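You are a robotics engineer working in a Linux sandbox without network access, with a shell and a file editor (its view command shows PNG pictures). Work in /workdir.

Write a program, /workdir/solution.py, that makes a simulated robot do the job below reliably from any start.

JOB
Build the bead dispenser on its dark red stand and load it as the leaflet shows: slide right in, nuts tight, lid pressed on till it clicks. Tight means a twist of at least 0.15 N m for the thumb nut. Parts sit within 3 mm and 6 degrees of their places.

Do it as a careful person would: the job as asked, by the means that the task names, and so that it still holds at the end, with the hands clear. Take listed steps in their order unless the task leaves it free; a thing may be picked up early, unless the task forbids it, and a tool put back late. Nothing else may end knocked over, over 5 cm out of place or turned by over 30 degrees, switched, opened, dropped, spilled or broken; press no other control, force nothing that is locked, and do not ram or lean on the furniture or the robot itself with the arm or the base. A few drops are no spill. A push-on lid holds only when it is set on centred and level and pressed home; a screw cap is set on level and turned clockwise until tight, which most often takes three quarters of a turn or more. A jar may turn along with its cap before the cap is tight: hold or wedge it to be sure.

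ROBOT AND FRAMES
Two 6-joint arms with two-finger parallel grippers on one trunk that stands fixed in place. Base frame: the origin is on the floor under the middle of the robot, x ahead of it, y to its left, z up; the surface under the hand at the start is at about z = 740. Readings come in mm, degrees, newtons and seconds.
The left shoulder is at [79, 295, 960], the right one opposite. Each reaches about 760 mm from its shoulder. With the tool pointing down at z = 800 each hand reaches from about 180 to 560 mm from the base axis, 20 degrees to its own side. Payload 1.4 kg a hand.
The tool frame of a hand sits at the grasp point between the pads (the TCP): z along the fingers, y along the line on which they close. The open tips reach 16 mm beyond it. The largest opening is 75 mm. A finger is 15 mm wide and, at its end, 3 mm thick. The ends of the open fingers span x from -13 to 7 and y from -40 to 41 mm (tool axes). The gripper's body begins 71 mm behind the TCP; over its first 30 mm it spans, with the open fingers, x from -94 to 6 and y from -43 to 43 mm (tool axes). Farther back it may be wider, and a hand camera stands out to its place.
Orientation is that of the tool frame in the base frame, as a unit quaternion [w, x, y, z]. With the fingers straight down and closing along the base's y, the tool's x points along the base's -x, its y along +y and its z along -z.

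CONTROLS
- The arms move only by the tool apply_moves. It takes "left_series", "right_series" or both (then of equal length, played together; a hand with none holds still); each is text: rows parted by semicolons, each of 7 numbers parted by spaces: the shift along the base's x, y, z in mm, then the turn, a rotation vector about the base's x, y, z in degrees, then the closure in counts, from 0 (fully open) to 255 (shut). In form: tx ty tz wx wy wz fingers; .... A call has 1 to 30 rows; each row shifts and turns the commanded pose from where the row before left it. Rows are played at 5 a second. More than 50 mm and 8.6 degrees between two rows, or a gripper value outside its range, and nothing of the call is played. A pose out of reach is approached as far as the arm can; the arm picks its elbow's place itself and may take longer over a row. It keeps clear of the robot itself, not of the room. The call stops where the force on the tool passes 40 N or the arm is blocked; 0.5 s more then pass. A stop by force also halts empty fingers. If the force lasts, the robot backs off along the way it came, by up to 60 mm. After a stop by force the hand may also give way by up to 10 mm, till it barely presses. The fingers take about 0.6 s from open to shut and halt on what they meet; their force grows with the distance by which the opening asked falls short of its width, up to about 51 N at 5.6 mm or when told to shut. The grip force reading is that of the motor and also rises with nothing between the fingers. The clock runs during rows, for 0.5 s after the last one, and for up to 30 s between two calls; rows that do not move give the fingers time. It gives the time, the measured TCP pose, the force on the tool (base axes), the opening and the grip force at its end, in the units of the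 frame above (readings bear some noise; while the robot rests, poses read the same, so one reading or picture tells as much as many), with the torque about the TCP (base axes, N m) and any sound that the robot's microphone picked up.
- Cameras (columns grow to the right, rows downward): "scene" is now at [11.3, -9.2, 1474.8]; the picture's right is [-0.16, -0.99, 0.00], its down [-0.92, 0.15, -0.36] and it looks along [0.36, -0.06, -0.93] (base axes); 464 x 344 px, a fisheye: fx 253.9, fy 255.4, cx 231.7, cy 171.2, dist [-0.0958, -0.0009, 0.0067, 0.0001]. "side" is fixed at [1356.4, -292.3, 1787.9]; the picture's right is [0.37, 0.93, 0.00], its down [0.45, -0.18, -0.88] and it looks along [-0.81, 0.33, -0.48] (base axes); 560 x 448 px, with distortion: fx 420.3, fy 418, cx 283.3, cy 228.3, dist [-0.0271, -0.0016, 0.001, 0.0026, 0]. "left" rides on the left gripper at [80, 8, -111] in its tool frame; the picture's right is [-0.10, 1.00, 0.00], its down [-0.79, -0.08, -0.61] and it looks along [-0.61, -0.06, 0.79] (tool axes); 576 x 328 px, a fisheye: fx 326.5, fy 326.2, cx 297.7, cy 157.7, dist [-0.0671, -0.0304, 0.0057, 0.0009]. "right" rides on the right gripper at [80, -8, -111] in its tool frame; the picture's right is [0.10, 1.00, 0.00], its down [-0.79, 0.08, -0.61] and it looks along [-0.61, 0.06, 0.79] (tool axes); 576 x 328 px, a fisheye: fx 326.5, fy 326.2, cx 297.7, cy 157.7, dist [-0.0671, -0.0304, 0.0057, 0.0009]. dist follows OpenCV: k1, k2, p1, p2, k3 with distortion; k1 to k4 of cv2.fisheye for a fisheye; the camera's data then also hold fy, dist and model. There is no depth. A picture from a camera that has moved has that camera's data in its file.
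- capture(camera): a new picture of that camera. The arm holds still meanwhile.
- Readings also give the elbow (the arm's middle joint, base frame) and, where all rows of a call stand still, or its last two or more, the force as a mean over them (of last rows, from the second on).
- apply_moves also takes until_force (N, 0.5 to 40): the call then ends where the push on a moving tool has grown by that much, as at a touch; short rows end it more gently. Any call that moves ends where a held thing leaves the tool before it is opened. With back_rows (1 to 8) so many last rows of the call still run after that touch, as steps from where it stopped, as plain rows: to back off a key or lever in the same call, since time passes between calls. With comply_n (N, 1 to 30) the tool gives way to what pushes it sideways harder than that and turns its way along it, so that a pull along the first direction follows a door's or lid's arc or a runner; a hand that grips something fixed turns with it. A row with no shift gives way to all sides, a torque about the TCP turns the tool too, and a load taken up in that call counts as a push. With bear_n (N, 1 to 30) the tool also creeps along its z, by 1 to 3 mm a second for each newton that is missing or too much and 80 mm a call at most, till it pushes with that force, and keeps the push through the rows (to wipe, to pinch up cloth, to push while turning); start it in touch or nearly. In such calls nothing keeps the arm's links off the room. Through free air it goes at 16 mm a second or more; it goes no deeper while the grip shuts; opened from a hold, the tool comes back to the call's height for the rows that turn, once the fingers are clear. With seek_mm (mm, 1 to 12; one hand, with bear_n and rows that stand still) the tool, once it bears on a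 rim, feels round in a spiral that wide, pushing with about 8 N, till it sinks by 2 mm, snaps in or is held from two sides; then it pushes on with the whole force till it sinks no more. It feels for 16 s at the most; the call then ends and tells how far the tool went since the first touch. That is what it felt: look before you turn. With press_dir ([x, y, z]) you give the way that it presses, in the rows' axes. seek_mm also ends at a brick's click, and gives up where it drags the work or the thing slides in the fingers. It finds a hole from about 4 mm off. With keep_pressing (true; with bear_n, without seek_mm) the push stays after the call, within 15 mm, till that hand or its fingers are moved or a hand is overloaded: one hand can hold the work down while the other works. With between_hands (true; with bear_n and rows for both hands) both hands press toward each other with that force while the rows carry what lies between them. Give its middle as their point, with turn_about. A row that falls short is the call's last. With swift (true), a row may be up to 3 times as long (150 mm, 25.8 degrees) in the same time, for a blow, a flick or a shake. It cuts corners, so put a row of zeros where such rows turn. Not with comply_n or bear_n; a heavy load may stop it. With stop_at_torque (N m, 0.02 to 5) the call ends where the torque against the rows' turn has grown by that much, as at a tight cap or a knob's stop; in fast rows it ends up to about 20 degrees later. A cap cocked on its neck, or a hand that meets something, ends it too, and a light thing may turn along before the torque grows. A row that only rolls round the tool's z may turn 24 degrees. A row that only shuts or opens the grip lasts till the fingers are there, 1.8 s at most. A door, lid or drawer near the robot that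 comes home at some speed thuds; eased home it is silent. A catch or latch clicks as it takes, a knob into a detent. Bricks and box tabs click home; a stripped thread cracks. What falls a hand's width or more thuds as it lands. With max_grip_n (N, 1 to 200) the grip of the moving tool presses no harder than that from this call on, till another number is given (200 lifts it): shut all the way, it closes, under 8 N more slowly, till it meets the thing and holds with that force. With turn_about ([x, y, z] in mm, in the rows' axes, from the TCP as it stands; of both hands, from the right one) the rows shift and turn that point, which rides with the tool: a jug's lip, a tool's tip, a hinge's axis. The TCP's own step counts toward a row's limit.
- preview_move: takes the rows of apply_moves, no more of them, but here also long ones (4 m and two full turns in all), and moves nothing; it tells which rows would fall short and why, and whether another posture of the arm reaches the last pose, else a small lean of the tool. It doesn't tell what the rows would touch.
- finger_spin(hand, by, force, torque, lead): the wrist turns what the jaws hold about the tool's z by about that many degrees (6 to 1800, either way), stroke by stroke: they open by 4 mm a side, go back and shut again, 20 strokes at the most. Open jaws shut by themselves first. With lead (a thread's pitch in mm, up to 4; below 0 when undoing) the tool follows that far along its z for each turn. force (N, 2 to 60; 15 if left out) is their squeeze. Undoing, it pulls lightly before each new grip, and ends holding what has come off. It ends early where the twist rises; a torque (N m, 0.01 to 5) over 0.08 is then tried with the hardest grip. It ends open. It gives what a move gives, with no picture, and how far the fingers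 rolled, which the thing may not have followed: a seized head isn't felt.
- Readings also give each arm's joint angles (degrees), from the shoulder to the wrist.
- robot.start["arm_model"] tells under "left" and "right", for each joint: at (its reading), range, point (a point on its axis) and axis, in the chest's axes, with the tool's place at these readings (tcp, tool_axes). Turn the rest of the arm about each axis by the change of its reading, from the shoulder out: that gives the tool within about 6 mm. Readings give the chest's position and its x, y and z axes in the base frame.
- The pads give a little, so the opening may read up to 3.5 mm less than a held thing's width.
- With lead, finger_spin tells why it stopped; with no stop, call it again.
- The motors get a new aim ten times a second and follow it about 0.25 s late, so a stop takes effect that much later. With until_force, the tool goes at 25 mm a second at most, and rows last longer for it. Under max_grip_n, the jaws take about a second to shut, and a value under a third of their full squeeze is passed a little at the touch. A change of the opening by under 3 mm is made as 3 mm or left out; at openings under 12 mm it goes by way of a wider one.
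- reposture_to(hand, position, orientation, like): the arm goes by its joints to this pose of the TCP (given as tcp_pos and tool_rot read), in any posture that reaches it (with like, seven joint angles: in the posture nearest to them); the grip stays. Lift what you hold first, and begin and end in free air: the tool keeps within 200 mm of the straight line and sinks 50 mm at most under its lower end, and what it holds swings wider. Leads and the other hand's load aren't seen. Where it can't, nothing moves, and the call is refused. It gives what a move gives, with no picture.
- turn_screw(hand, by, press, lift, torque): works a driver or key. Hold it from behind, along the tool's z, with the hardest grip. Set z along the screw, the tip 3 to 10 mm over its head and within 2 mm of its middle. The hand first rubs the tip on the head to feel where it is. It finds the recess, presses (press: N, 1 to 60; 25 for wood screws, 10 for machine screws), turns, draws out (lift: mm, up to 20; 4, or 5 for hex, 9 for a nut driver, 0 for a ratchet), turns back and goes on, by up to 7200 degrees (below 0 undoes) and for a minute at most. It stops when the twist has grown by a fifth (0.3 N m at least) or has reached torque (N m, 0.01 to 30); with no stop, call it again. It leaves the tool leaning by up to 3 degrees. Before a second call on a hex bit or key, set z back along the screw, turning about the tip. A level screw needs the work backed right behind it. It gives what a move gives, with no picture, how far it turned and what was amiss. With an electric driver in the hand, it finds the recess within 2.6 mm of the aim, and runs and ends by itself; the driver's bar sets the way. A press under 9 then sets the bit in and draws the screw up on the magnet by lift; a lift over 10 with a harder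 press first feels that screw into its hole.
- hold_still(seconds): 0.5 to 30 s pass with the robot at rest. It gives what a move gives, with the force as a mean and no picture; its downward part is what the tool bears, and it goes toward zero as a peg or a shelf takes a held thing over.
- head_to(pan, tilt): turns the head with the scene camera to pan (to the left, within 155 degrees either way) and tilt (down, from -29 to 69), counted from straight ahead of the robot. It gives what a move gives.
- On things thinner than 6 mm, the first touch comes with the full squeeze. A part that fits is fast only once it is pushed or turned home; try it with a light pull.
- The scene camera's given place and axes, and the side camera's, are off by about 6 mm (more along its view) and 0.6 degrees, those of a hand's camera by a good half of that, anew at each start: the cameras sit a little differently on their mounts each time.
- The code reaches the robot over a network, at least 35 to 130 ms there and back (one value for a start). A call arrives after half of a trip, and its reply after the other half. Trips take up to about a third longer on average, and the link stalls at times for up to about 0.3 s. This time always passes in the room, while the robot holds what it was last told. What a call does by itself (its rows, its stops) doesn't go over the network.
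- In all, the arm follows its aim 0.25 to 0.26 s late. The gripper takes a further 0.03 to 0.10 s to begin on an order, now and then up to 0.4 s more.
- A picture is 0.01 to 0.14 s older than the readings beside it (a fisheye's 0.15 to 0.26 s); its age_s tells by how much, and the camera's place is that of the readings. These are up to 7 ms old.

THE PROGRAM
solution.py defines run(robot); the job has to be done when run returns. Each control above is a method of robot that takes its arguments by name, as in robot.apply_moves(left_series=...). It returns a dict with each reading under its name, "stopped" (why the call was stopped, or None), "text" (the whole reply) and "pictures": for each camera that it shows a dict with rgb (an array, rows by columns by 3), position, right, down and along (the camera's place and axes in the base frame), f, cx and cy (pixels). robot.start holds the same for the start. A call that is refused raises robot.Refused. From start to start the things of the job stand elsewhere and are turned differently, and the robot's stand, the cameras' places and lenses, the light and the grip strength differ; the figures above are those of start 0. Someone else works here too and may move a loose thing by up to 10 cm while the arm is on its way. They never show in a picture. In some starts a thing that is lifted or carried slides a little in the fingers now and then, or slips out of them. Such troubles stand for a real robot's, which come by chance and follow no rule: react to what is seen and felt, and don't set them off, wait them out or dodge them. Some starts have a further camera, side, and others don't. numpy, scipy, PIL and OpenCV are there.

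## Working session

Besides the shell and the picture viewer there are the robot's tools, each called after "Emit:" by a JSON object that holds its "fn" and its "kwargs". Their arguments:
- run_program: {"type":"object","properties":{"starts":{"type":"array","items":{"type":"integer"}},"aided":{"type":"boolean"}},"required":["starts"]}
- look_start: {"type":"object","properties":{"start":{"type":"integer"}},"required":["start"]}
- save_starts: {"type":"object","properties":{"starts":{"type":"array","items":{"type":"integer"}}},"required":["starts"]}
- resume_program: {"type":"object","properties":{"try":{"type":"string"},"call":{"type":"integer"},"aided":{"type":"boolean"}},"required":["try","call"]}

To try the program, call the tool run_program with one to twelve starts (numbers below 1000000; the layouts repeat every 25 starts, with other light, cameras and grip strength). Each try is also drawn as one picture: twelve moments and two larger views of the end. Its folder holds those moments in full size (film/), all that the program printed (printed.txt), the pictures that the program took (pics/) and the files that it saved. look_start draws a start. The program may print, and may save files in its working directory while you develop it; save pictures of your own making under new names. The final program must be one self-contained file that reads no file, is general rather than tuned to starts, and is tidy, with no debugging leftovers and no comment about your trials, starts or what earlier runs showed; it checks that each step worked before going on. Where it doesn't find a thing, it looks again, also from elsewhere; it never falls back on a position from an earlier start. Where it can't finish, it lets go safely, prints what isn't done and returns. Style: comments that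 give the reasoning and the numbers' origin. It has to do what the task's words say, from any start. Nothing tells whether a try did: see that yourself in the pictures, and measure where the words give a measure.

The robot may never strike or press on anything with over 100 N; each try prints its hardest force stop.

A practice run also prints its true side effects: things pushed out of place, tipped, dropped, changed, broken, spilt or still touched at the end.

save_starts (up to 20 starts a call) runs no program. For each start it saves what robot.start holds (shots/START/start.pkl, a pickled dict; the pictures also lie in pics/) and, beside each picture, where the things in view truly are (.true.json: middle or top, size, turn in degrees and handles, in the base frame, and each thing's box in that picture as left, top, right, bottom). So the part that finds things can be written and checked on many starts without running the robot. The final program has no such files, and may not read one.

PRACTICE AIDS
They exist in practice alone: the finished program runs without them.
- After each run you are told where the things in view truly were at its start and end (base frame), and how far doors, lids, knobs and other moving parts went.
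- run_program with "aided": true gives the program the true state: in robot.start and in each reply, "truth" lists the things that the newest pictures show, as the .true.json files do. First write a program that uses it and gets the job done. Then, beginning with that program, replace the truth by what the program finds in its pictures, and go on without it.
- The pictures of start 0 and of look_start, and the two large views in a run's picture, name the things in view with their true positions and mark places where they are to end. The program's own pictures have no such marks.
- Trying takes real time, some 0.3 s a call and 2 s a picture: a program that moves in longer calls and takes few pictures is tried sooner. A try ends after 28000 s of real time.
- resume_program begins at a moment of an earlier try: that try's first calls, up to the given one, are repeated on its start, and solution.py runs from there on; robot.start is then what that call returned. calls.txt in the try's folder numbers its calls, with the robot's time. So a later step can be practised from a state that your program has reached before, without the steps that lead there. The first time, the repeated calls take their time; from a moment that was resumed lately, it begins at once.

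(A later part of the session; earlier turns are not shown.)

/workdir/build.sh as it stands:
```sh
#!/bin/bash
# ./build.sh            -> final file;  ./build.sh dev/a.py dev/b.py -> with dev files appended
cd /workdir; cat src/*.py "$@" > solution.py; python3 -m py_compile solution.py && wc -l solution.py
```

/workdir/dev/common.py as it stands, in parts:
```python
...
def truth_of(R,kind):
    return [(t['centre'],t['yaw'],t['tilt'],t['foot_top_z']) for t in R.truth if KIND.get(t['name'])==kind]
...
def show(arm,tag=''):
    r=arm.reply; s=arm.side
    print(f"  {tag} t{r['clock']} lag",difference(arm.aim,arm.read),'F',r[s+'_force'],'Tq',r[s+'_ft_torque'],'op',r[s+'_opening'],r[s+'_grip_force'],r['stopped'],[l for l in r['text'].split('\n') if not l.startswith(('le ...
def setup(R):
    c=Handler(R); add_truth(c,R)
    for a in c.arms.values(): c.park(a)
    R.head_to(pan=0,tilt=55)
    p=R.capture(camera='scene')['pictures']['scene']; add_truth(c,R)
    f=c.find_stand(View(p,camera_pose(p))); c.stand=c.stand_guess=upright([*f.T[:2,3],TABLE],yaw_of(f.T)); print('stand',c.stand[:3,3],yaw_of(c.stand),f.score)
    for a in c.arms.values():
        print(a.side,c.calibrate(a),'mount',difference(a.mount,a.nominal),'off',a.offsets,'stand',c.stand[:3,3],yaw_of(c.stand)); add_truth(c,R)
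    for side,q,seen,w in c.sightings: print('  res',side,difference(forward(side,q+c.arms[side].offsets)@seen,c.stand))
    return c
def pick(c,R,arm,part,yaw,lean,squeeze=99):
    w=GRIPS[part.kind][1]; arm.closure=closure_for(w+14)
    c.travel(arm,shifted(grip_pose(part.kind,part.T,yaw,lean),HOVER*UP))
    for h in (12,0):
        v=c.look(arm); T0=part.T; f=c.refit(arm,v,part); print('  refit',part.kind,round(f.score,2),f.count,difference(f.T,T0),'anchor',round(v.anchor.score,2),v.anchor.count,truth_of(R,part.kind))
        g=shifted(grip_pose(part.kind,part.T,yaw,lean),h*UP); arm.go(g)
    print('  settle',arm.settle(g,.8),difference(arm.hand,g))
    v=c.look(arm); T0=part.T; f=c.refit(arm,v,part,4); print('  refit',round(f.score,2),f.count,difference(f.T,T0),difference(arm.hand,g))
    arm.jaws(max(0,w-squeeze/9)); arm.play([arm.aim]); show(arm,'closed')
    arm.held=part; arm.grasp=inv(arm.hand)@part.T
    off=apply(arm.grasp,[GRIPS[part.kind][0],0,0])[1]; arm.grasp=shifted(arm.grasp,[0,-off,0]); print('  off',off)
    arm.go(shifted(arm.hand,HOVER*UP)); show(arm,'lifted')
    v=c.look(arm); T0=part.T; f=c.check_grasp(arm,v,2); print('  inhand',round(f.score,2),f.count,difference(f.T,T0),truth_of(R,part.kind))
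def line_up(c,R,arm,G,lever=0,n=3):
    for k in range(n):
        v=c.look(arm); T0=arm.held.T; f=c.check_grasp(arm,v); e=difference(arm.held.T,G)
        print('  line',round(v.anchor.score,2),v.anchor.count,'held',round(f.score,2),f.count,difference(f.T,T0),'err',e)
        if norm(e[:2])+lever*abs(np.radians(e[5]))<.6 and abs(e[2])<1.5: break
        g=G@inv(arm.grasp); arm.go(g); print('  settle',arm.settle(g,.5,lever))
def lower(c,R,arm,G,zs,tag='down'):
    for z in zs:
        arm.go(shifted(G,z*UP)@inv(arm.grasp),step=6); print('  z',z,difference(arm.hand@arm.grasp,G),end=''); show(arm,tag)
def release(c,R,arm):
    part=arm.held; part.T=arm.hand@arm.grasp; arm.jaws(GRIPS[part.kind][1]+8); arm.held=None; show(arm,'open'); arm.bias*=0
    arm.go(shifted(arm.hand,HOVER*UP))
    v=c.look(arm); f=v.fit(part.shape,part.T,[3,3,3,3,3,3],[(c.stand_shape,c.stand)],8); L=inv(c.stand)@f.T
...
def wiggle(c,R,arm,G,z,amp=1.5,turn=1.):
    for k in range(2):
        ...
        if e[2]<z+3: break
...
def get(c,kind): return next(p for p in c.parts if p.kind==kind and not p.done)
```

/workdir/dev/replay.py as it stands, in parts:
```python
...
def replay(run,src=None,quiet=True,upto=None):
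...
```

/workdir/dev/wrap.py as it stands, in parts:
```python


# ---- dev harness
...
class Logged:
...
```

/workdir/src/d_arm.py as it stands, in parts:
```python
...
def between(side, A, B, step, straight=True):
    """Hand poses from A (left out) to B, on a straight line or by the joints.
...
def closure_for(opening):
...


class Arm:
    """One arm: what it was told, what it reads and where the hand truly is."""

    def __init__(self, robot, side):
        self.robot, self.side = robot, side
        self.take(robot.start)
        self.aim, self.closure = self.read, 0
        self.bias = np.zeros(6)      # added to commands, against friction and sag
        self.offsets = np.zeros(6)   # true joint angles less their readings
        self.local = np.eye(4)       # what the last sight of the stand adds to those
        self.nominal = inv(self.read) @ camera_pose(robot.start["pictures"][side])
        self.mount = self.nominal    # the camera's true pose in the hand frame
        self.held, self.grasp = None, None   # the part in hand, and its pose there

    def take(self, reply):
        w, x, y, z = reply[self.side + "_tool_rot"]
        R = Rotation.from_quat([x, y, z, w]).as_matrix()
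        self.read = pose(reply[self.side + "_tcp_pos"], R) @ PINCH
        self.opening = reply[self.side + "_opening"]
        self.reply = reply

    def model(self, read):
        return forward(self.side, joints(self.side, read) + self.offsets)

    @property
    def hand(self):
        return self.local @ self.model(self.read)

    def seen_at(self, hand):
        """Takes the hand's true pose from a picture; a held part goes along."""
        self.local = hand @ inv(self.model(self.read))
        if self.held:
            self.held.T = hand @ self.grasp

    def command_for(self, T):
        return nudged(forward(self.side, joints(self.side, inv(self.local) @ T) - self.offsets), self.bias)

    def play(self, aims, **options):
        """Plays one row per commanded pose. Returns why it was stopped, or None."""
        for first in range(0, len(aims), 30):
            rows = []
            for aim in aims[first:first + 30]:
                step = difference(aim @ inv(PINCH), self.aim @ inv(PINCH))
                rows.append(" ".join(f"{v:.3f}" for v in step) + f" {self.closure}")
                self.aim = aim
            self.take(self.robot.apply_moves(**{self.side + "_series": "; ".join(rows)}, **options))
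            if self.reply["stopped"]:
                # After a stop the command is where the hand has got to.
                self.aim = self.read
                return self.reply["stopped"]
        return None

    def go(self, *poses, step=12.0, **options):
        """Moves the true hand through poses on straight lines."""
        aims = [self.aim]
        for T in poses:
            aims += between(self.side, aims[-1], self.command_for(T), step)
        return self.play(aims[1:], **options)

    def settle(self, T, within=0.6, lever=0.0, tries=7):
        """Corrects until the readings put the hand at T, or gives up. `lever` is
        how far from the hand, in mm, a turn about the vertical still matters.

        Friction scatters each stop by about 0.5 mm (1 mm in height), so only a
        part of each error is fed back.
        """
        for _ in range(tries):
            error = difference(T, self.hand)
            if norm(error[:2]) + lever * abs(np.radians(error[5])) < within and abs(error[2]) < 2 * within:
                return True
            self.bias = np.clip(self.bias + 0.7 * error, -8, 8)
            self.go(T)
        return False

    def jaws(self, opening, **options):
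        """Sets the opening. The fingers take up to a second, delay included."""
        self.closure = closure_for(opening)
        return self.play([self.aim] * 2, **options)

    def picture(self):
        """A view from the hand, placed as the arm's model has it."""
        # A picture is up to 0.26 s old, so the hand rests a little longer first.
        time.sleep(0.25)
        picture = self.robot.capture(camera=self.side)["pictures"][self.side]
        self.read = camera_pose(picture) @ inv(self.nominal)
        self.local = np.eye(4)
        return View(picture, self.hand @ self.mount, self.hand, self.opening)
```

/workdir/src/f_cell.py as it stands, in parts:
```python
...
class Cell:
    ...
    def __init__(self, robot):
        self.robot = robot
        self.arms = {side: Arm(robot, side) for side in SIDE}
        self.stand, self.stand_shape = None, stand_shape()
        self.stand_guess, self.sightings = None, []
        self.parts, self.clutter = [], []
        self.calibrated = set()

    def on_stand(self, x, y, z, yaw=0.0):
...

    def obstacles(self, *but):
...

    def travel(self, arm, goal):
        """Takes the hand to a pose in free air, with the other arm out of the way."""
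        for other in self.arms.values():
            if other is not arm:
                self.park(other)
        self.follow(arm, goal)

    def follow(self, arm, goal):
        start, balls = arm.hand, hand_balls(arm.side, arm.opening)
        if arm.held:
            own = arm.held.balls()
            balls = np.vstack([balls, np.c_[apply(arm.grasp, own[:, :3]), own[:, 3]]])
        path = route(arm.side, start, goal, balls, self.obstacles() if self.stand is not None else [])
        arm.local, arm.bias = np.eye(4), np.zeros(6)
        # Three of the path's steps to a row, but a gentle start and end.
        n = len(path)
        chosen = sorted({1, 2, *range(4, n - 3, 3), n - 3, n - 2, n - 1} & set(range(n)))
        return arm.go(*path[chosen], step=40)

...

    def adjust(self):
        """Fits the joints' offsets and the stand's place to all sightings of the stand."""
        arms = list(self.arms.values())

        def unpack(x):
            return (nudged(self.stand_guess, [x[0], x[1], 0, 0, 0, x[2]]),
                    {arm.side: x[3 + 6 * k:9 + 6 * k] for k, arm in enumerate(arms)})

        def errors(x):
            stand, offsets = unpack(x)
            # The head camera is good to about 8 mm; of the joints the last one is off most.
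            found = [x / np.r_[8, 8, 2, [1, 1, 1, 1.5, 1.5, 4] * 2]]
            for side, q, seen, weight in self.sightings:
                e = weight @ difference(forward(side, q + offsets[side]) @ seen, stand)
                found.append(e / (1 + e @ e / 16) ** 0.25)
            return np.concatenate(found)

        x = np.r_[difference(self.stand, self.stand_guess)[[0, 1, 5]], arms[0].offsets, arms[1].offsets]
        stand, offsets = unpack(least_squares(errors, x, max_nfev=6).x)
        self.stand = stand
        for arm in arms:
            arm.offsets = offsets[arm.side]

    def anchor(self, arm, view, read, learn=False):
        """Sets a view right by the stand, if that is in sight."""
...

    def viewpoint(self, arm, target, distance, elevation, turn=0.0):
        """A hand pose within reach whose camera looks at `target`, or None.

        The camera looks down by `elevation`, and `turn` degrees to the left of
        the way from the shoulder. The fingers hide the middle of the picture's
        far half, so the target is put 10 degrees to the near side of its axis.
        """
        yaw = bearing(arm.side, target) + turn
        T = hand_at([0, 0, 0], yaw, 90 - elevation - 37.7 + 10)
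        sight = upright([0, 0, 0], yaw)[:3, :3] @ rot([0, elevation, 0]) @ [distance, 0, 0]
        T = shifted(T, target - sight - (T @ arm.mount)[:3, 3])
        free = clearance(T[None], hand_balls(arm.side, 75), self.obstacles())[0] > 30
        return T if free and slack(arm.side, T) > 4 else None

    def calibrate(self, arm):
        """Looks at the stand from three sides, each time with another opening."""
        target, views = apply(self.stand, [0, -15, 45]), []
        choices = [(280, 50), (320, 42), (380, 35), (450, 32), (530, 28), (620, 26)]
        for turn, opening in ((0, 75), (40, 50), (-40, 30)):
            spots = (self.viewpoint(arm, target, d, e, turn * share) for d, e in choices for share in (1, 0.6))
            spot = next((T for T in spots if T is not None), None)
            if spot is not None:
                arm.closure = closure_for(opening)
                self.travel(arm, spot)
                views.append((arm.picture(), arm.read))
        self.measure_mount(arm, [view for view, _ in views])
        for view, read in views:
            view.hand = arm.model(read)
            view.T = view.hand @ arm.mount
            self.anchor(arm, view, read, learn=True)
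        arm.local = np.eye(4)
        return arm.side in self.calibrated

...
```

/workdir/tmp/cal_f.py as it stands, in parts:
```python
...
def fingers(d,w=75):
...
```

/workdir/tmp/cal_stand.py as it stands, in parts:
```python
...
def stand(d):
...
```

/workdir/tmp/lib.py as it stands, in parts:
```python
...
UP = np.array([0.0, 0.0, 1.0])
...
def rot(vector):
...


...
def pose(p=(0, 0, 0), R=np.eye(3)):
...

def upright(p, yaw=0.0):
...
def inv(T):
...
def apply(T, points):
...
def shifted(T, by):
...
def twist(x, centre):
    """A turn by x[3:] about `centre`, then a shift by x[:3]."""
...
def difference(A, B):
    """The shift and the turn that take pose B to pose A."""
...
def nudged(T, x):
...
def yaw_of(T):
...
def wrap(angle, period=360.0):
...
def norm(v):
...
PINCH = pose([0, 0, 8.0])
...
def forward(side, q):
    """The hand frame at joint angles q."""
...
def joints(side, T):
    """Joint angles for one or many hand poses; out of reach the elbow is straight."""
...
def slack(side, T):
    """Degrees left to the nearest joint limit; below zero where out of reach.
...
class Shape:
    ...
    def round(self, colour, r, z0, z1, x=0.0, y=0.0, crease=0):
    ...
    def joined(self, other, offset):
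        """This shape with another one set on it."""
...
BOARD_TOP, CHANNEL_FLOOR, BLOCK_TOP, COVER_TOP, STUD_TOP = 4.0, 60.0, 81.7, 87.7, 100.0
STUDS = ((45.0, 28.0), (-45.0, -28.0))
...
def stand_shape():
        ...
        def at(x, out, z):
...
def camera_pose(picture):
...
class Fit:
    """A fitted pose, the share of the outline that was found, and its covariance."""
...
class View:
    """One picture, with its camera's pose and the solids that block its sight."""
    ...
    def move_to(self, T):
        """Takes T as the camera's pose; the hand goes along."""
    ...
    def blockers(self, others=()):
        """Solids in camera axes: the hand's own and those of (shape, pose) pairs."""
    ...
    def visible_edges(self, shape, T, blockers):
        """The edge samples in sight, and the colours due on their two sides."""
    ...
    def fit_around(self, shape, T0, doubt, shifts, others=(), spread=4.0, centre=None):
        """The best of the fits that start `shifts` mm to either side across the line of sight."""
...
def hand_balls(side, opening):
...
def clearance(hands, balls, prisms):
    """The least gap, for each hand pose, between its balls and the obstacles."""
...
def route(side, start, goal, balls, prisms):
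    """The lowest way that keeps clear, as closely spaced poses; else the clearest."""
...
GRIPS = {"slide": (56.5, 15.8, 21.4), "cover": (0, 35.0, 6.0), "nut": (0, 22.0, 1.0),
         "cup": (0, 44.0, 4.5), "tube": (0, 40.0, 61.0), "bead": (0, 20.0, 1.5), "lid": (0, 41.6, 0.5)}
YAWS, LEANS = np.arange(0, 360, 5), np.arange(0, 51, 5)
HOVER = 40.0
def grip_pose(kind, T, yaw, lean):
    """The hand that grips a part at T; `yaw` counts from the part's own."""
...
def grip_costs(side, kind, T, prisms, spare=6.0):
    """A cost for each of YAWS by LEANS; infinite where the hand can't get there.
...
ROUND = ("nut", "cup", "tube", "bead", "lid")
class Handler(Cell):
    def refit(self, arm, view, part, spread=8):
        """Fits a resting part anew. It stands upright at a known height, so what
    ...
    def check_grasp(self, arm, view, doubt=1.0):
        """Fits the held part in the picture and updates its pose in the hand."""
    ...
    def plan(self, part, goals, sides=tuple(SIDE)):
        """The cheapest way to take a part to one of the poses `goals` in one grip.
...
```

```bash
cd /workdir
python3 - <<'E'
s=open('/workdir/src/d_arm.py').read()
a=s.index('class Arm:')
s=s[:a]+'''class Arm:
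    """One arm: what it was told, what it reads and where the hand truly is.

    The true hand follows from the readings by six joint offsets and a shift of
    the arm's base, which are fitted to sightings of the stand, and by the play
    in the first joint. That leaves about 1 mm; the last picture corrects it.
    """

    # Spread of the offsets (degrees) and of the shift (mm), and the play to either side.
    SPREAD, PLAY = np.array([1.2, 0.6, 0.6, 2, 2, 3, 16, 14, 4]), 0.12

    def __init__(self, robot, side):
        self.robot, self.side = robot, side
        self.errors, self.sightings = np.zeros(9), []
        self.slop, self.swing = 0.0, None   # the first joint's place in its play, and its reading
        self.take(robot.start)
        self.aim, self.closure = self.read, 0
        self.bias = np.zeros(6)             # added to commands, against friction and sag
        self.local = np.eye(4)              # the last picture's correction
        self.anchored = False               # whether that comes from the stand
        self.nominal = inv(self.read) @ camera_pose(robot.start["pictures"][side])
        self.mount = self.nominal           # the camera's true pose in the hand frame
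        self.held, self.grasp = None, None  # the part in hand, and its pose there

    def take(self, reply, passed=()):
        """Notes a reply's readings; the hand got there through the poses `passed`."""
        w, x, y, z = reply[self.side + "_tool_rot"]
        R = Rotation.from_quat([x, y, z, w]).as_matrix()
        self.read = pose(reply[self.side + "_tcp_pos"], R) @ PINCH
        self.opening = reply[self.side + "_opening"]
        self.reply = reply
        for swing in joints(self.side, np.array([*passed, self.read]))[:, 0]:
            if self.swing is not None:
                self.slop = np.clip(self.slop - 0.5 * (swing - self.swing), -self.PLAY, self.PLAY)
            self.swing = swing

    def angles(self):
        return joints(self.side, self.read) + [self.slop, 0, 0, 0, 0, 0]

    def model(self, q, errors=None):
        errors = self.errors if errors is None else errors
        return shifted(forward(self.side, q + errors[:6]), errors[6:])

    @property
    def hand(self):
        return self.local @ self.model(self.angles())

    def learn(self, q, hand, fit):
        """Adds a sighting: at the joint angles q, `fit` to the stand put the hand here."""
        # Each counts as good to 1 mm and 0.25 degrees at best, taken at the stand.
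        weight = np.linalg.cholesky(np.linalg.inv(fit.cov + np.diag([1, 1, 1, 0.06, 0.06, 0.06]))).T
        self.sightings.append((q, inv(hand) @ fit.T, fit.T, weight))

        def misfits(errors):
            found = [w @ difference(self.model(q, errors) @ seen, stand) for q, seen, stand, w in self.sightings]
            return np.concatenate([errors / self.SPREAD] + [e / (1 + e @ e / 16) ** 0.25 for e in found])

        self.errors = least_squares(misfits, self.errors, max_nfev=4).x

    def seen_at(self, hand):
        """Takes the hand's true pose from a picture; a held part goes along."""
        self.local = hand @ inv(self.model(self.angles()))
        if self.held:
            self.held.T = hand @ self.grasp

    def unbiased(self, T):
        """The reading at which the true hand is at T."""
        T = shifted(inv(self.local) @ T, -self.errors[6:])
        return forward(self.side, joints(self.side, T) - self.errors[:6])

    def play(self, aims, **options):
        """Plays one row per commanded pose. Returns why it was stopped, or None."""
        for first in range(0, len(aims), 30):
            rows, part = [], aims[first:first + 30]
            for aim in part:
                step = difference(aim @ inv(PINCH), self.aim @ inv(PINCH))
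                rows.append(" ".join(f"{v:.3f}" for v in step) + f" {self.closure}")
                self.aim = aim
            reply = self.robot.apply_moves(**{self.side + "_series": "; ".join(rows)}, **options)
            self.take(reply, [T for T in part if not reply["stopped"] and norm(T[:3, 3] - self.aim[:3, 3]) > 8])
            if reply["stopped"] or "bear_n" in options:
                # After a stop, or after pressing, the command is where the hand has got to.
                self.aim = self.read
            if reply["stopped"]:
                return reply["stopped"]
        return None

    def go(self, *poses, step=12.0, **options):
        """Moves the true hand through poses on straight lines."""
        aims = [self.aim]
        for T in poses:
            aims += between(self.side, aims[-1], nudged(self.unbiased(T), self.bias), step)
        return self.play(aims[1:], **options)

    def settle(self, T, within=0.6, lever=0.0, tries=6):
        """Corrects until the readings put the hand at T, or gives up. `lever` is
        how far from the hand, in mm, a turn about the vertical still matters.

        Friction scatters each stop by about 0.5 mm (1 mm in height), so only a
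        part of each error is fed back.
        """
        for _ in range(tries):
            error = difference(T, self.hand)
            if np.hypot(norm(error[:2]), lever * np.radians(error[5])) < within and abs(error[2]) < 2 * within:
                return True
            self.bias = np.clip(self.bias + 0.6 * error, -6, 6)
            self.go(T)
        return False

    def jaws(self, opening, **options):
        """Sets the opening and waits for the fingers."""
        self.closure = closure_for(opening)
        return self.play([self.aim] * 2, **options)

    def picture(self):
        """A view from the hand, placed where the hand is thought to be."""
        # A picture is up to 0.26 s old, so the hand rests a little longer first.
        time.sleep(0.25)
        picture = self.robot.capture(camera=self.side)["pictures"][self.side]
        self.read = camera_pose(picture) @ inv(self.nominal)
        return View(picture, self.hand @ self.mount, self.hand, self.opening)
'''
open('/workdir/src/d_arm.py','w').write(s)

s=open('/workdir/src/f_cell.py').read()
s=s.replace('''        self.stand_guess, self.sightings = None, []
''','').replace('''        self.calibrated = set()
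''','')
a=s.index('    def adjust(self'); b=s.index('    def viewpoint(')
s=s[:a]+'''    def anchor(self, arm, view, q, learn=False):
        """Sets a view right by the stand, as far as that is in sight."""
        shape, others, centre = self.stand_shape, self.others(), view.hand[:3, 3]
        if not arm.sightings:
            fit = view.fit_around(shape, self.stand, [12, 12, 8, 3, 3, 4], (-16, 0, 16), others, 11)
        elif arm.anchored:
            fit = view.fit(shape, self.stand, [1.2, 1.2, 1, 0.3, 0.3, 0.3], others, 4, centre)
        else:
            doubt = np.array([2, 2, 2, 0.6, 0.6, 0.6]) * (2 if len(arm.sightings) < 3 else 1)
            fit = view.fit(shape, self.stand, doubt, others, 8, centre)
        view.anchor = fit
        if fit.count < (12 if arm.anchored else 40) or fit.score < 0.55:
            return
        if learn and fit.count >= 40:
            fit = view.fit(shape, fit.T, [9, 9, 9, 4, 4, 4], others, 2)
        view.move_to(self.stand @ inv(fit.T) @ view.T)
        if learn and fit.count >= 40:
            arm.learn(q, view.hand, Fit(self.stand, cov=fit.cov))
        arm.anchored = True

    def look(self, arm, learn=False):
        """A view from the hand, as true as the stand in it can make it."""
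        view = arm.picture()
        arm.seen_at(view.hand)
        self.anchor(arm, view, arm.angles(), learn)
        arm.seen_at(view.hand)
        return view

'''+s[b:]
s=s.replace('''                views.append((arm.picture(), arm.read))''','''                views.append((arm.picture(), arm.angles()))''')
s=s.replace('''        for view, read in views:
            view.hand = arm.model(read)
            view.T = view.hand @ arm.mount
            self.anchor(arm, view, read, learn=True)
        arm.local = np.eye(4)
        return arm.side in self.calibrated''','''        for view, q in views:
            view.hand, arm.anchored = arm.model(q), False
            view.T = view.hand @ arm.mount
            self.anchor(arm, view, q, learn=True)
        arm.local, arm.anchored = np.eye(4), False
        return bool(arm.sightings)''')
s=s.replace('''        arm.local, arm.bias = np.eye(4), np.zeros(6)
''','''        far = difference(goal, start)
        if norm(far[:3]) > 220 or norm(far[3:]) > 20:
            arm.local, arm.anchored = np.eye(4), False
        arm.bias = np.zeros(6)
''')
s=s.replace('''        start, balls = arm.hand, hand_balls(arm.side, arm.opening)
        if arm.held:
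            own = arm.held.balls()
            balls = np.vstack([balls, np.c_[apply(arm.grasp, own[:, :3]), own[:, 3]]])
        path = route(arm.side, start, goal, balls,''','''        start = arm.hand
        path = route(arm.side, start, goal, self.balls(arm),''')
s=s.replace('''    def travel(self''','''    def balls(self, arm):
        """The hand, opened as it is or is about to be, and what it holds."""
        balls = hand_balls(arm.side, max(arm.opening, 75 * (1 - arm.closure / 255)))
        if arm.held:
            own = arm.held.balls()
            balls = np.vstack([balls, np.c_[apply(arm.grasp, own[:, :3]), own[:, 3]]])
        return balls

    def travel(self''')
s=s.replace('''    def calibrate(self, arm):''','''    def sight(self, arm, view, hand):
        """Anchors the arm on its way to the pose `hand`.

        A leaning hand's camera looks over the stand rather than at it. So it
        looks from a little farther back, but with the wrist already set.
        """
        offsets = np.array(list(itertools.product((0, -50, -100, -150), (0, -60, 60), (0, 40))), float)
        yaw = yaw_of(hand @ upright([0, 0, 0], 90)) + 90
        options = pose(hand[:3, 3] + offsets @ rot(yaw * UP).T, hand[:3, :3])
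        fine = (slack(arm.side, options) > 3) & (clearance(options, self.balls(arm), self.obstacles()) > 20)
        best = 0.0, hand
        for T, offset in zip(options[fine], offsets[fine]):
            view.hand, view.T, view.opening = T, T @ arm.mount, arm.opening
            others = [(arm.held.shape, T @ arm.grasp)] if arm.held else []
            merit = min(len(view.visible_edges(self.stand_shape, self.stand, view.blockers(others))[0]), 110)
            if merit - 0.2 * norm(offset) > best[0]:
                best = merit - 0.2 * norm(offset), T
        self.travel(arm, best[1])
        return self.look(arm, learn=True)

    def calibrate(self, arm):''')
open('/workdir/src/f_cell.py','w').write(s)

s=open('/workdir/dev/common.py').read()
s=s.replace("c.stand=c.stand_guess=","c.stand=").replace("'off',a.offsets,'stand',c.stand[:3,3],yaw_of(c.stand))","'off',a.errors)")
s=s.replace("""    for side,q,seen,w in c.sightings: print('  res',side,difference(forward(side,q+c.arms[side].offsets)@seen,c.stand))\n""","")
a=s.index('def pick('); b=s.index('def line_up')
s=s[:a]+'''def pick(c,R,arm,part,yaw,lean,squeeze=99):
    w=GRIPS[part.kind][1]; arm.closure=closure_for(w+14)
    for k in range(3):
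        c.travel(arm,shifted(grip_pose(part.kind,part.T,yaw,lean),HOVER*UP))
        v=c.look(arm); T0=part.T; f=c.refit(arm,v,part); print('  refit',part.kind,round(f.score,2),f.count,difference(f.T,T0),'anchor',round(v.anchor.score,2),v.anchor.count,truth_of(R,part.kind))
        if f.score>.45: break
        t=min((t for t in truth_of(R,part.kind) if t[3][0]<770),key=lambda t:norm(t[0][:2]-part.T[:2,3])); part.T=upright([*t[0][:2],t[3][0]],t[1]-(0 if part.kind not in ROUND else t[1]-yaw_of(part.T))); print('  MOVED')
    g=shifted(grip_pose(part.kind,part.T,yaw,lean),12*UP); arm.go(g)
    v=c.look(arm); T0=part.T; f=c.refit(arm,v,part); print('  refit',round(f.score,2),f.count,difference(f.T,T0))
    g=grip_pose(part.kind,part.T,yaw,lean); arm.go(g)
    print('  settle',arm.settle(g,.8),difference(arm.hand,g))
    v=c.look(arm); T0=part.T; f=c.refit(arm,v,part,4); print('  refit',round(f.score,2),f.count,difference(f.T,T0),difference(arm.hand,g))
    arm.jaws(max(0,w-squeeze/9)); arm.play([arm.aim]); show(arm,'closed')
    arm.held=part; arm.grasp=inv(arm.hand)@part.T
    off=apply(arm.grasp,[GRIPS[part.kind][0],0,0])[1]; arm.grasp=shifted(arm.grasp,[0,-off,0]); print('  off',off)
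    arm.go(shifted(arm.hand,HOVER*UP)); show(arm,'lifted')
    v=c.look(arm); T0=part.T; f=c.check_grasp(arm,v,2); print('  inhand',round(f.score,2),f.count,difference(f.T,T0),truth_of(R,part.kind))
    return v
def bring(c,R,arm,v,G,entry):
    h=shifted(G,(entry+15)*UP)@inv(arm.grasp); v=c.sight(arm,v,h); print('  sight',round(v.anchor.score,2),v.anchor.count,difference(arm.hand,h)[:3],'local',difference(arm.hand,arm.model(arm.angles())))
    c.follow(arm,shifted(G,(entry+15)*UP)@inv(arm.grasp)); g=shifted(G,(entry+5)*UP)@inv(arm.grasp); arm.go(g); arm.settle(g,.8)
def seat(c,part,x,y,z,yaw=0):
    part.done=True; part.T=c.on_stand(x,y,z,yaw)
    if part.kind in ('slide','cover'): c.stand_shape=c.stand_shape.joined(part.shape,(x,y,z))
'''+s[b:]
s=s.replace("""v=c.look(arm); T0=arm.held.T; f=c.check_grasp(arm,v); e=difference(arm.held.T,G)
        print('  line',round(v.anchor.score,2),v.anchor.count,""","""v=c.look(arm); T0=arm.held.T; f=c.check_grasp(arm,v); e=difference(arm.held.T,G)
        print('  line',round(v.anchor.score,2),v.anchor.count,difference(v.anchor.T,c.stand)[:3],""")
s=s.replace("f.count,difference(f.T,T0),'err',e)","f.count,difference(f.T,T0),'err',e,[t for t in truth_of(R,arm.held.kind) if t[3][0]>742])")
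s=s.replace("""    print(f"  {tag} t{r['clock']} lag",difference(arm.aim,arm.read),'F',r[s+'_force'],'Tq',r[s+'_ft_torque'],'op',r[s+'_opening'],r[s+'_grip_force'],r['stopped'],[""","""    print(f"  {tag} lag",difference(arm.aim,arm.read).round(1),'F',r[s+'_force'],'Tq',r[s+'_ft_torque'],'op',r[s+'_opening'],r[s+'_grip_force'],r['stopped'] or '',*[""")
s=s.replace("print('  z',z,difference(arm.hand@arm.grasp,G),end='')","print('  z',z,difference(arm.hand@arm.grasp,G).round(1),end='')")
open('/workdir/dev/common.py','w').write(s)
E
cat > dev/e5.py <<'E'
def first_two(c,R):
    p=get(c,'slide'); cost,arm,lean,yaw,G=c.plan(p,[c.on_stand(22,0,CHANNEL_FLOOR)]); print('SLIDE',cost,arm.side,lean,yaw)
    v=pick(c,R,arm,p,yaw,lean); bring(c,R,arm,v,G,21.7)
    line_up(c,R,arm,shifted(G,26*UP),60,2)
    lower(c,R,arm,G,[17])
    if difference(arm.hand@arm.grasp,G)[2]>19.5: wiggle(c,R,arm,G,17)
    lower(c,R,arm,G,[1])
    lower(c,R,arm,c.on_stand(14,0,CHANNEL_FLOOR),[1]); lower(c,R,arm,c.on_stand(16,0,CHANNEL_FLOOR),[0]); release(c,R,arm); seat(c,p,17.2,0,60)
    p=get(c,'cover'); cost,arm,lean,yaw,G=c.plan(p,[c.on_stand(0,0,BLOCK_TOP,y) for y in (0,180)]); print('COVER',cost,arm.side,lean,yaw)
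    v=pick(c,R,arm,p,yaw,lean); bring(c,R,arm,v,G,18.3)
    line_up(c,R,arm,shifted(G,22*UP),53,2)
    lower(c,R,arm,G,[13])
    if difference(arm.hand@arm.grasp,G)[2]>16: wiggle(c,R,arm,G,13)
    lower(c,R,arm,G,[-2]); release(c,R,arm); seat(c,p,0,0,BLOCK_TOP)
def main(R):
    c=setup(R); first_two(c,R)
    for stud in STUDS[:1]:
        G=c.on_stand(*stud,COVER_TOP)
        (cost,arm,lean,yaw,G),p=min(((c.plan(p,[G]),p) for p in c.parts if p.kind=='nut' and not p.done),key=lambda x:x[0][0]); print('NUT',cost,arm.side,lean,yaw)
        v=pick(c,R,arm,p,yaw,lean); bring(c,R,arm,v,G,12.3); line_up(c,R,arm,shifted(G,16*UP),0,3)
        lower(c,R,arm,G,[12,10,8,6]); R.capture(camera=arm.side); print(truth_of(R,'nut'))
        wiggle(c,R,arm,G,7,1.5,0); R.capture(camera=arm.side); print(truth_of(R,'nut'))
        lower(c,R,arm,G,[4]); R.capture(camera=arm.side); print(truth_of(R,'nut'))
        ok=np.isfinite(grip_costs(arm.side,'nut',G,np.array(c.obstacles(p)),4)[:,list(LEANS).index(lean)]); print('free',[int(wrap(y-yaw)) for y in YAWS[ok]])
        lo=0
        while ok[((yaw+lo-5)%360)//5] and lo>-90: lo-=5
        hi=0
        while ok[((yaw+hi+5)%360)//5] and hi<lo+115: hi+=5
        H=G@inv(arm.grasp); at=lambda a,z: twist(np.array([0,0,z,0,0,a]),G[:3,3])@H
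        a0=0; z=(arm.hand@arm.grasp)[2,3]-G[2,3]
        for k in range(9):
            for a1 in ((a0+lo)/2,lo):
                why=arm.go(*[at(a,z-3) for a in np.linspace(a0,a1,8)],step=30); a0=a1
                z=(arm.hand@arm.grasp)[2,3]-G[2,3]; print('  turn',k,a1,round(z,1),end=''); show(arm)
            if why or abs(arm.reply[arm.side+'_ft_torque'][2])>.4: break
            arm.go(at(lo,z)); arm.jaws(30); R.capture(camera=arm.side); print([t for t in truth_of(R,'nut') if t[3][0]>800])
            arm.go(*[at(a,z+.5) for a in np.linspace(lo,hi,8)],step=36); a0=hi; arm.jaws(0)
        arm.jaws(30); arm.held=None; arm.go(shifted(arm.hand,30*UP)); R.capture(camera=arm.side); print([t for t in truth_of(R,'nut') if t[3][0]>800])
E
./build.sh dev/wrap.py dev/common.py dev/e5.py
```

```text
1267 solution.py
```

Emit:
{"fn": "run_program", "kwargs": {"starts": [17,14,13], "aided": true}}

```text
start 17: the program ran to its end; ended at 272 s after 182 calls; force stops 0; side effects: none; picture: runs/009_start17/film.png
truly, at the start (base frame, mm): dispenser slide middle [443.0, -5.0, 759.0], turned -41.0 degrees; dispenser cover middle [622.0, -198.0, 750.0], turned -134.0 degrees; dispenser tube middle [312.0, -568.0, 781.0], turned -179.0 degrees; catch cup middle [429.0, -471.0, 749.0], turned 89.0 degrees; gumball bead middle [291.0, -412.0, 762.0], turned 145.0 degrees; gumball bead middle [224.0, -370.0, 750.0], turned 89.0 degrees; gumball bead middle [149.0, -507.0, 750.0], turned -72.0 degrees; thumb nut middle [406.0, -145.0, 747.0], turned -140.0 degrees; thumb nut middle [555.0, -362.0, 747.0], turned 136.0 degrees; dispenser lid middle [264.0, -503.0, 746.0], turned -145.0 degrees; bead rest middle [226.0, -445.0, 747.0], turned -135.0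 degrees; dispenser leaflet middle [494.0, -642.0, 873.0], turned -139.0 degrees
truly, at the end (base frame, mm): dispenser slide middle [401.0, -384.0, 819.0], turned -135.0 degrees; dispenser cover middle [415.0, -372.0, 832.0], turned -135.0 degrees; dispenser tube middle [312.0, -568.0, 781.0], turned -179.0 degrees; catch cup middle [429.0, -471.0, 749.0], turned 89.0 degrees; gumball bead middle [291.0, -412.0, 762.0], turned 145.0 degrees; gumball bead middle [224.0, -370.0, 750.0], turned 89.0 degrees; gumball bead middle [149.0, -507.0, 750.0], turned -72.0 degrees; thumb nut middle [429.0, -409.0, 834.0], turned 89.0 degrees; thumb nut middle [555.0, -362.0, 747.0], turned 136.0 degrees; dispenser lid middle [264.0, -503.0, 746.0], turned -145.0 degrees; bead rest middle [226.0, -445.0, 747.0], turned -135.0 degrees; dispenser leaflet middle [494.0, -642.0, 873.0], turned -139.0 degrees; finished sample tray middle [738.0, -399.0, 782.0], turned 45.0 degrees; capsule cup middle [145.0, -675.0, 754.0], turned -135.0 degrees; price sign middle [581.0, -765.0, 791.0], turned 45.0 degrees; long divider middle [608.0, -792.0, 764.0], turned 45.0 degrees

start 14: the program ran to its end; ended at 266 s after 173 calls; force stops 0; side effects: none; picture: runs/009_start14/film.png
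truly, at the start (base frame, mm): dispenser slide middle [291.0, 345.0, 759.0], turned 80.0 degrees; dispenser cover middle [556.0, 239.0, 750.0], turned -178.0 degrees; dispenser tube middle [327.0, -252.0, 781.0], turned -106.0 degrees; catch cup middle [606.0, 29.0, 749.0], turned -134.0 degrees; gumball bead middle [517.0, -105.0, 764.0], turned -85.0 degrees; gumball bead middle [522.0, -155.0, 764.0], turned -85.0 degrees; gumball bead middle [547.0, -298.0, 750.0], turned 108.0 degrees; thumb nut middle [332.0, 221.0, 747.0], turned -155.0 degrees; thumb nut middle [329.0, 133.0, 747.0], turned -176.0 degrees; dispenser lid middle [602.0, -109.0, 746.0], turned 93.0 degrees; capsule cup middle [485.0, -398.0, 754.0], turned -90.0 degrees; puffy flower charm middle [544.0, -485.0, 746.0], turned -60.0 degrees; capsule cup middle [530.0, -326.0, 754.0], turned -90.0 degrees; puffy heart charm middle [555.0, -550.0, 746.0], turned -85.0 degrees; capsule cup middle [565.0, -400.0, 754.0], turned -90.0 degrees; puffy butterfly charm middle [551.0, -610.0, 746.0], turned -78.0 degrees
truly, at the end (base frame, mm): dispenser slide middle [505.0, 60.0, 819.0], turned -90.0 degrees; dispenser cover middle [505.0, 79.0, 832.0], turned -89.0 degrees; dispenser tube middle [327.0, -252.0, 781.0], turned -106.0 degrees; catch cup middle [606.0, 29.0, 749.0], turned -134.0 degrees; gumball bead middle [517.0, -105.0, 764.0], turned -85.0 degrees; gumball bead middle [522.0, -155.0, 764.0], turned -85.0 degrees; gumball bead middle [547.0, -298.0, 750.0], turned 108.0 degrees; thumb nut middle [533.0, 35.0, 839.0], turned -150.0 degrees; dispenser lid middle [602.0, -109.0, 746.0], turned 93.0 degrees; bead rest middle [522.0, -155.0, 747.0], turned -85.0 degrees; dispenser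 leaflet middle [751.0, -60.0, 873.0], turned -90.0 degrees; finished sample tray middle [754.0, 290.0, 782.0], turned 90.0 degrees; capsule cup middle [530.0, -326.0, 754.0], turned -90.0 degrees; price sign middle [902.0, -80.0, 791.0], turned 90.0 degrees; capsule cup middle [485.0, -398.0, 754.0], turned -90.0 degrees; puffy flower charm middle [544.0, -485.0, 746.0], turned -60.0 degrees

start 13: the program ran to its end; ended at 266 s after 210 calls; force stops 0; side effects: none; picture: runs/009_start13/film.png
truly, at the start (base frame, mm): dispenser slide middle [402.0, 359.0, 759.0], turned -77.0 degrees; dispenser cover middle [569.0, 504.0, 750.0], turned 29.0 degrees; dispenser tube middle [383.0, 159.0, 781.0], turned -72.0 degrees; catch cup middle [503.0, -97.0, 749.0], turned -84.0 degrees; gumball bead middle [447.0, 97.0, 750.0], turned 162.0 degrees; gumball bead middle [368.0, -18.0, 750.0], turned 58.0 degrees; gumball bead middle [425.0, -55.0, 764.0], turned -90.0 degrees; thumb nut middle [482.0, 372.0, 747.0], turned -51.0 degrees; thumb nut middle [611.0, 292.0, 747.0], turned -74.0 degrees; dispenser lid middle [608.0, 71.0, 746.0], turned -100.0 degrees; capsule cup middle [485.0, -298.0, 754.0], turned -90.0 degrees; puffy flower charm middle [545.0, -384.0, 746.0], turned -60.0 degrees; puffy heart charm middle [555.0, -450.0, 746.0], turned -85.0 degrees; capsule cup middle [565.0, -300.0, 754.0], turned -90.0 degrees; capsule cup middle [530.0, -225.0, 754.0], turned -90.0 degrees; puffy butterfly charm middle [551.0, -510.0, 746.0], turned -78.0 degrees
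truly, at the end (base frame, mm): dispenser slide middle [505.0, 161.0, 819.0], turned -90.0 degrees; dispenser cover middle [505.0, 181.0, 832.0], turned -90.0 degrees; dispenser tube middle [383.0, 159.0, 781.0], turned -72.0 degrees; catch cup middle [503.0, -97.0, 749.0], turned -84.0 degrees; gumball bead middle [425.0, -55.0, 764.0], turned -90.0 degrees; thumb nut middle [476.0, 376.0, 749.0], turned -80.0 degrees; thumb nut middle [611.0, 292.0, 747.0], turned -74.0 degrees; dispenser lid middle [608.0, 71.0, 746.0], turned -100.0 degrees; bead rest middle [425.0, -5.0, 747.0], turned -90.0 degrees; dispenser leaflet middle [754.0, 25.0, 873.0], turned -92.0 degrees; finished sample tray middle [754.0, 390.0, 782.0], turned 90.0 degrees; capsule cup middle [530.0, -225.0, 754.0], turned -90.0 degrees; price sign middle [902.0, 20.0, 791.0], turned 90.0 degrees; long divider middle [940.0, 20.0, 764.0], turned 90.0 degrees
```

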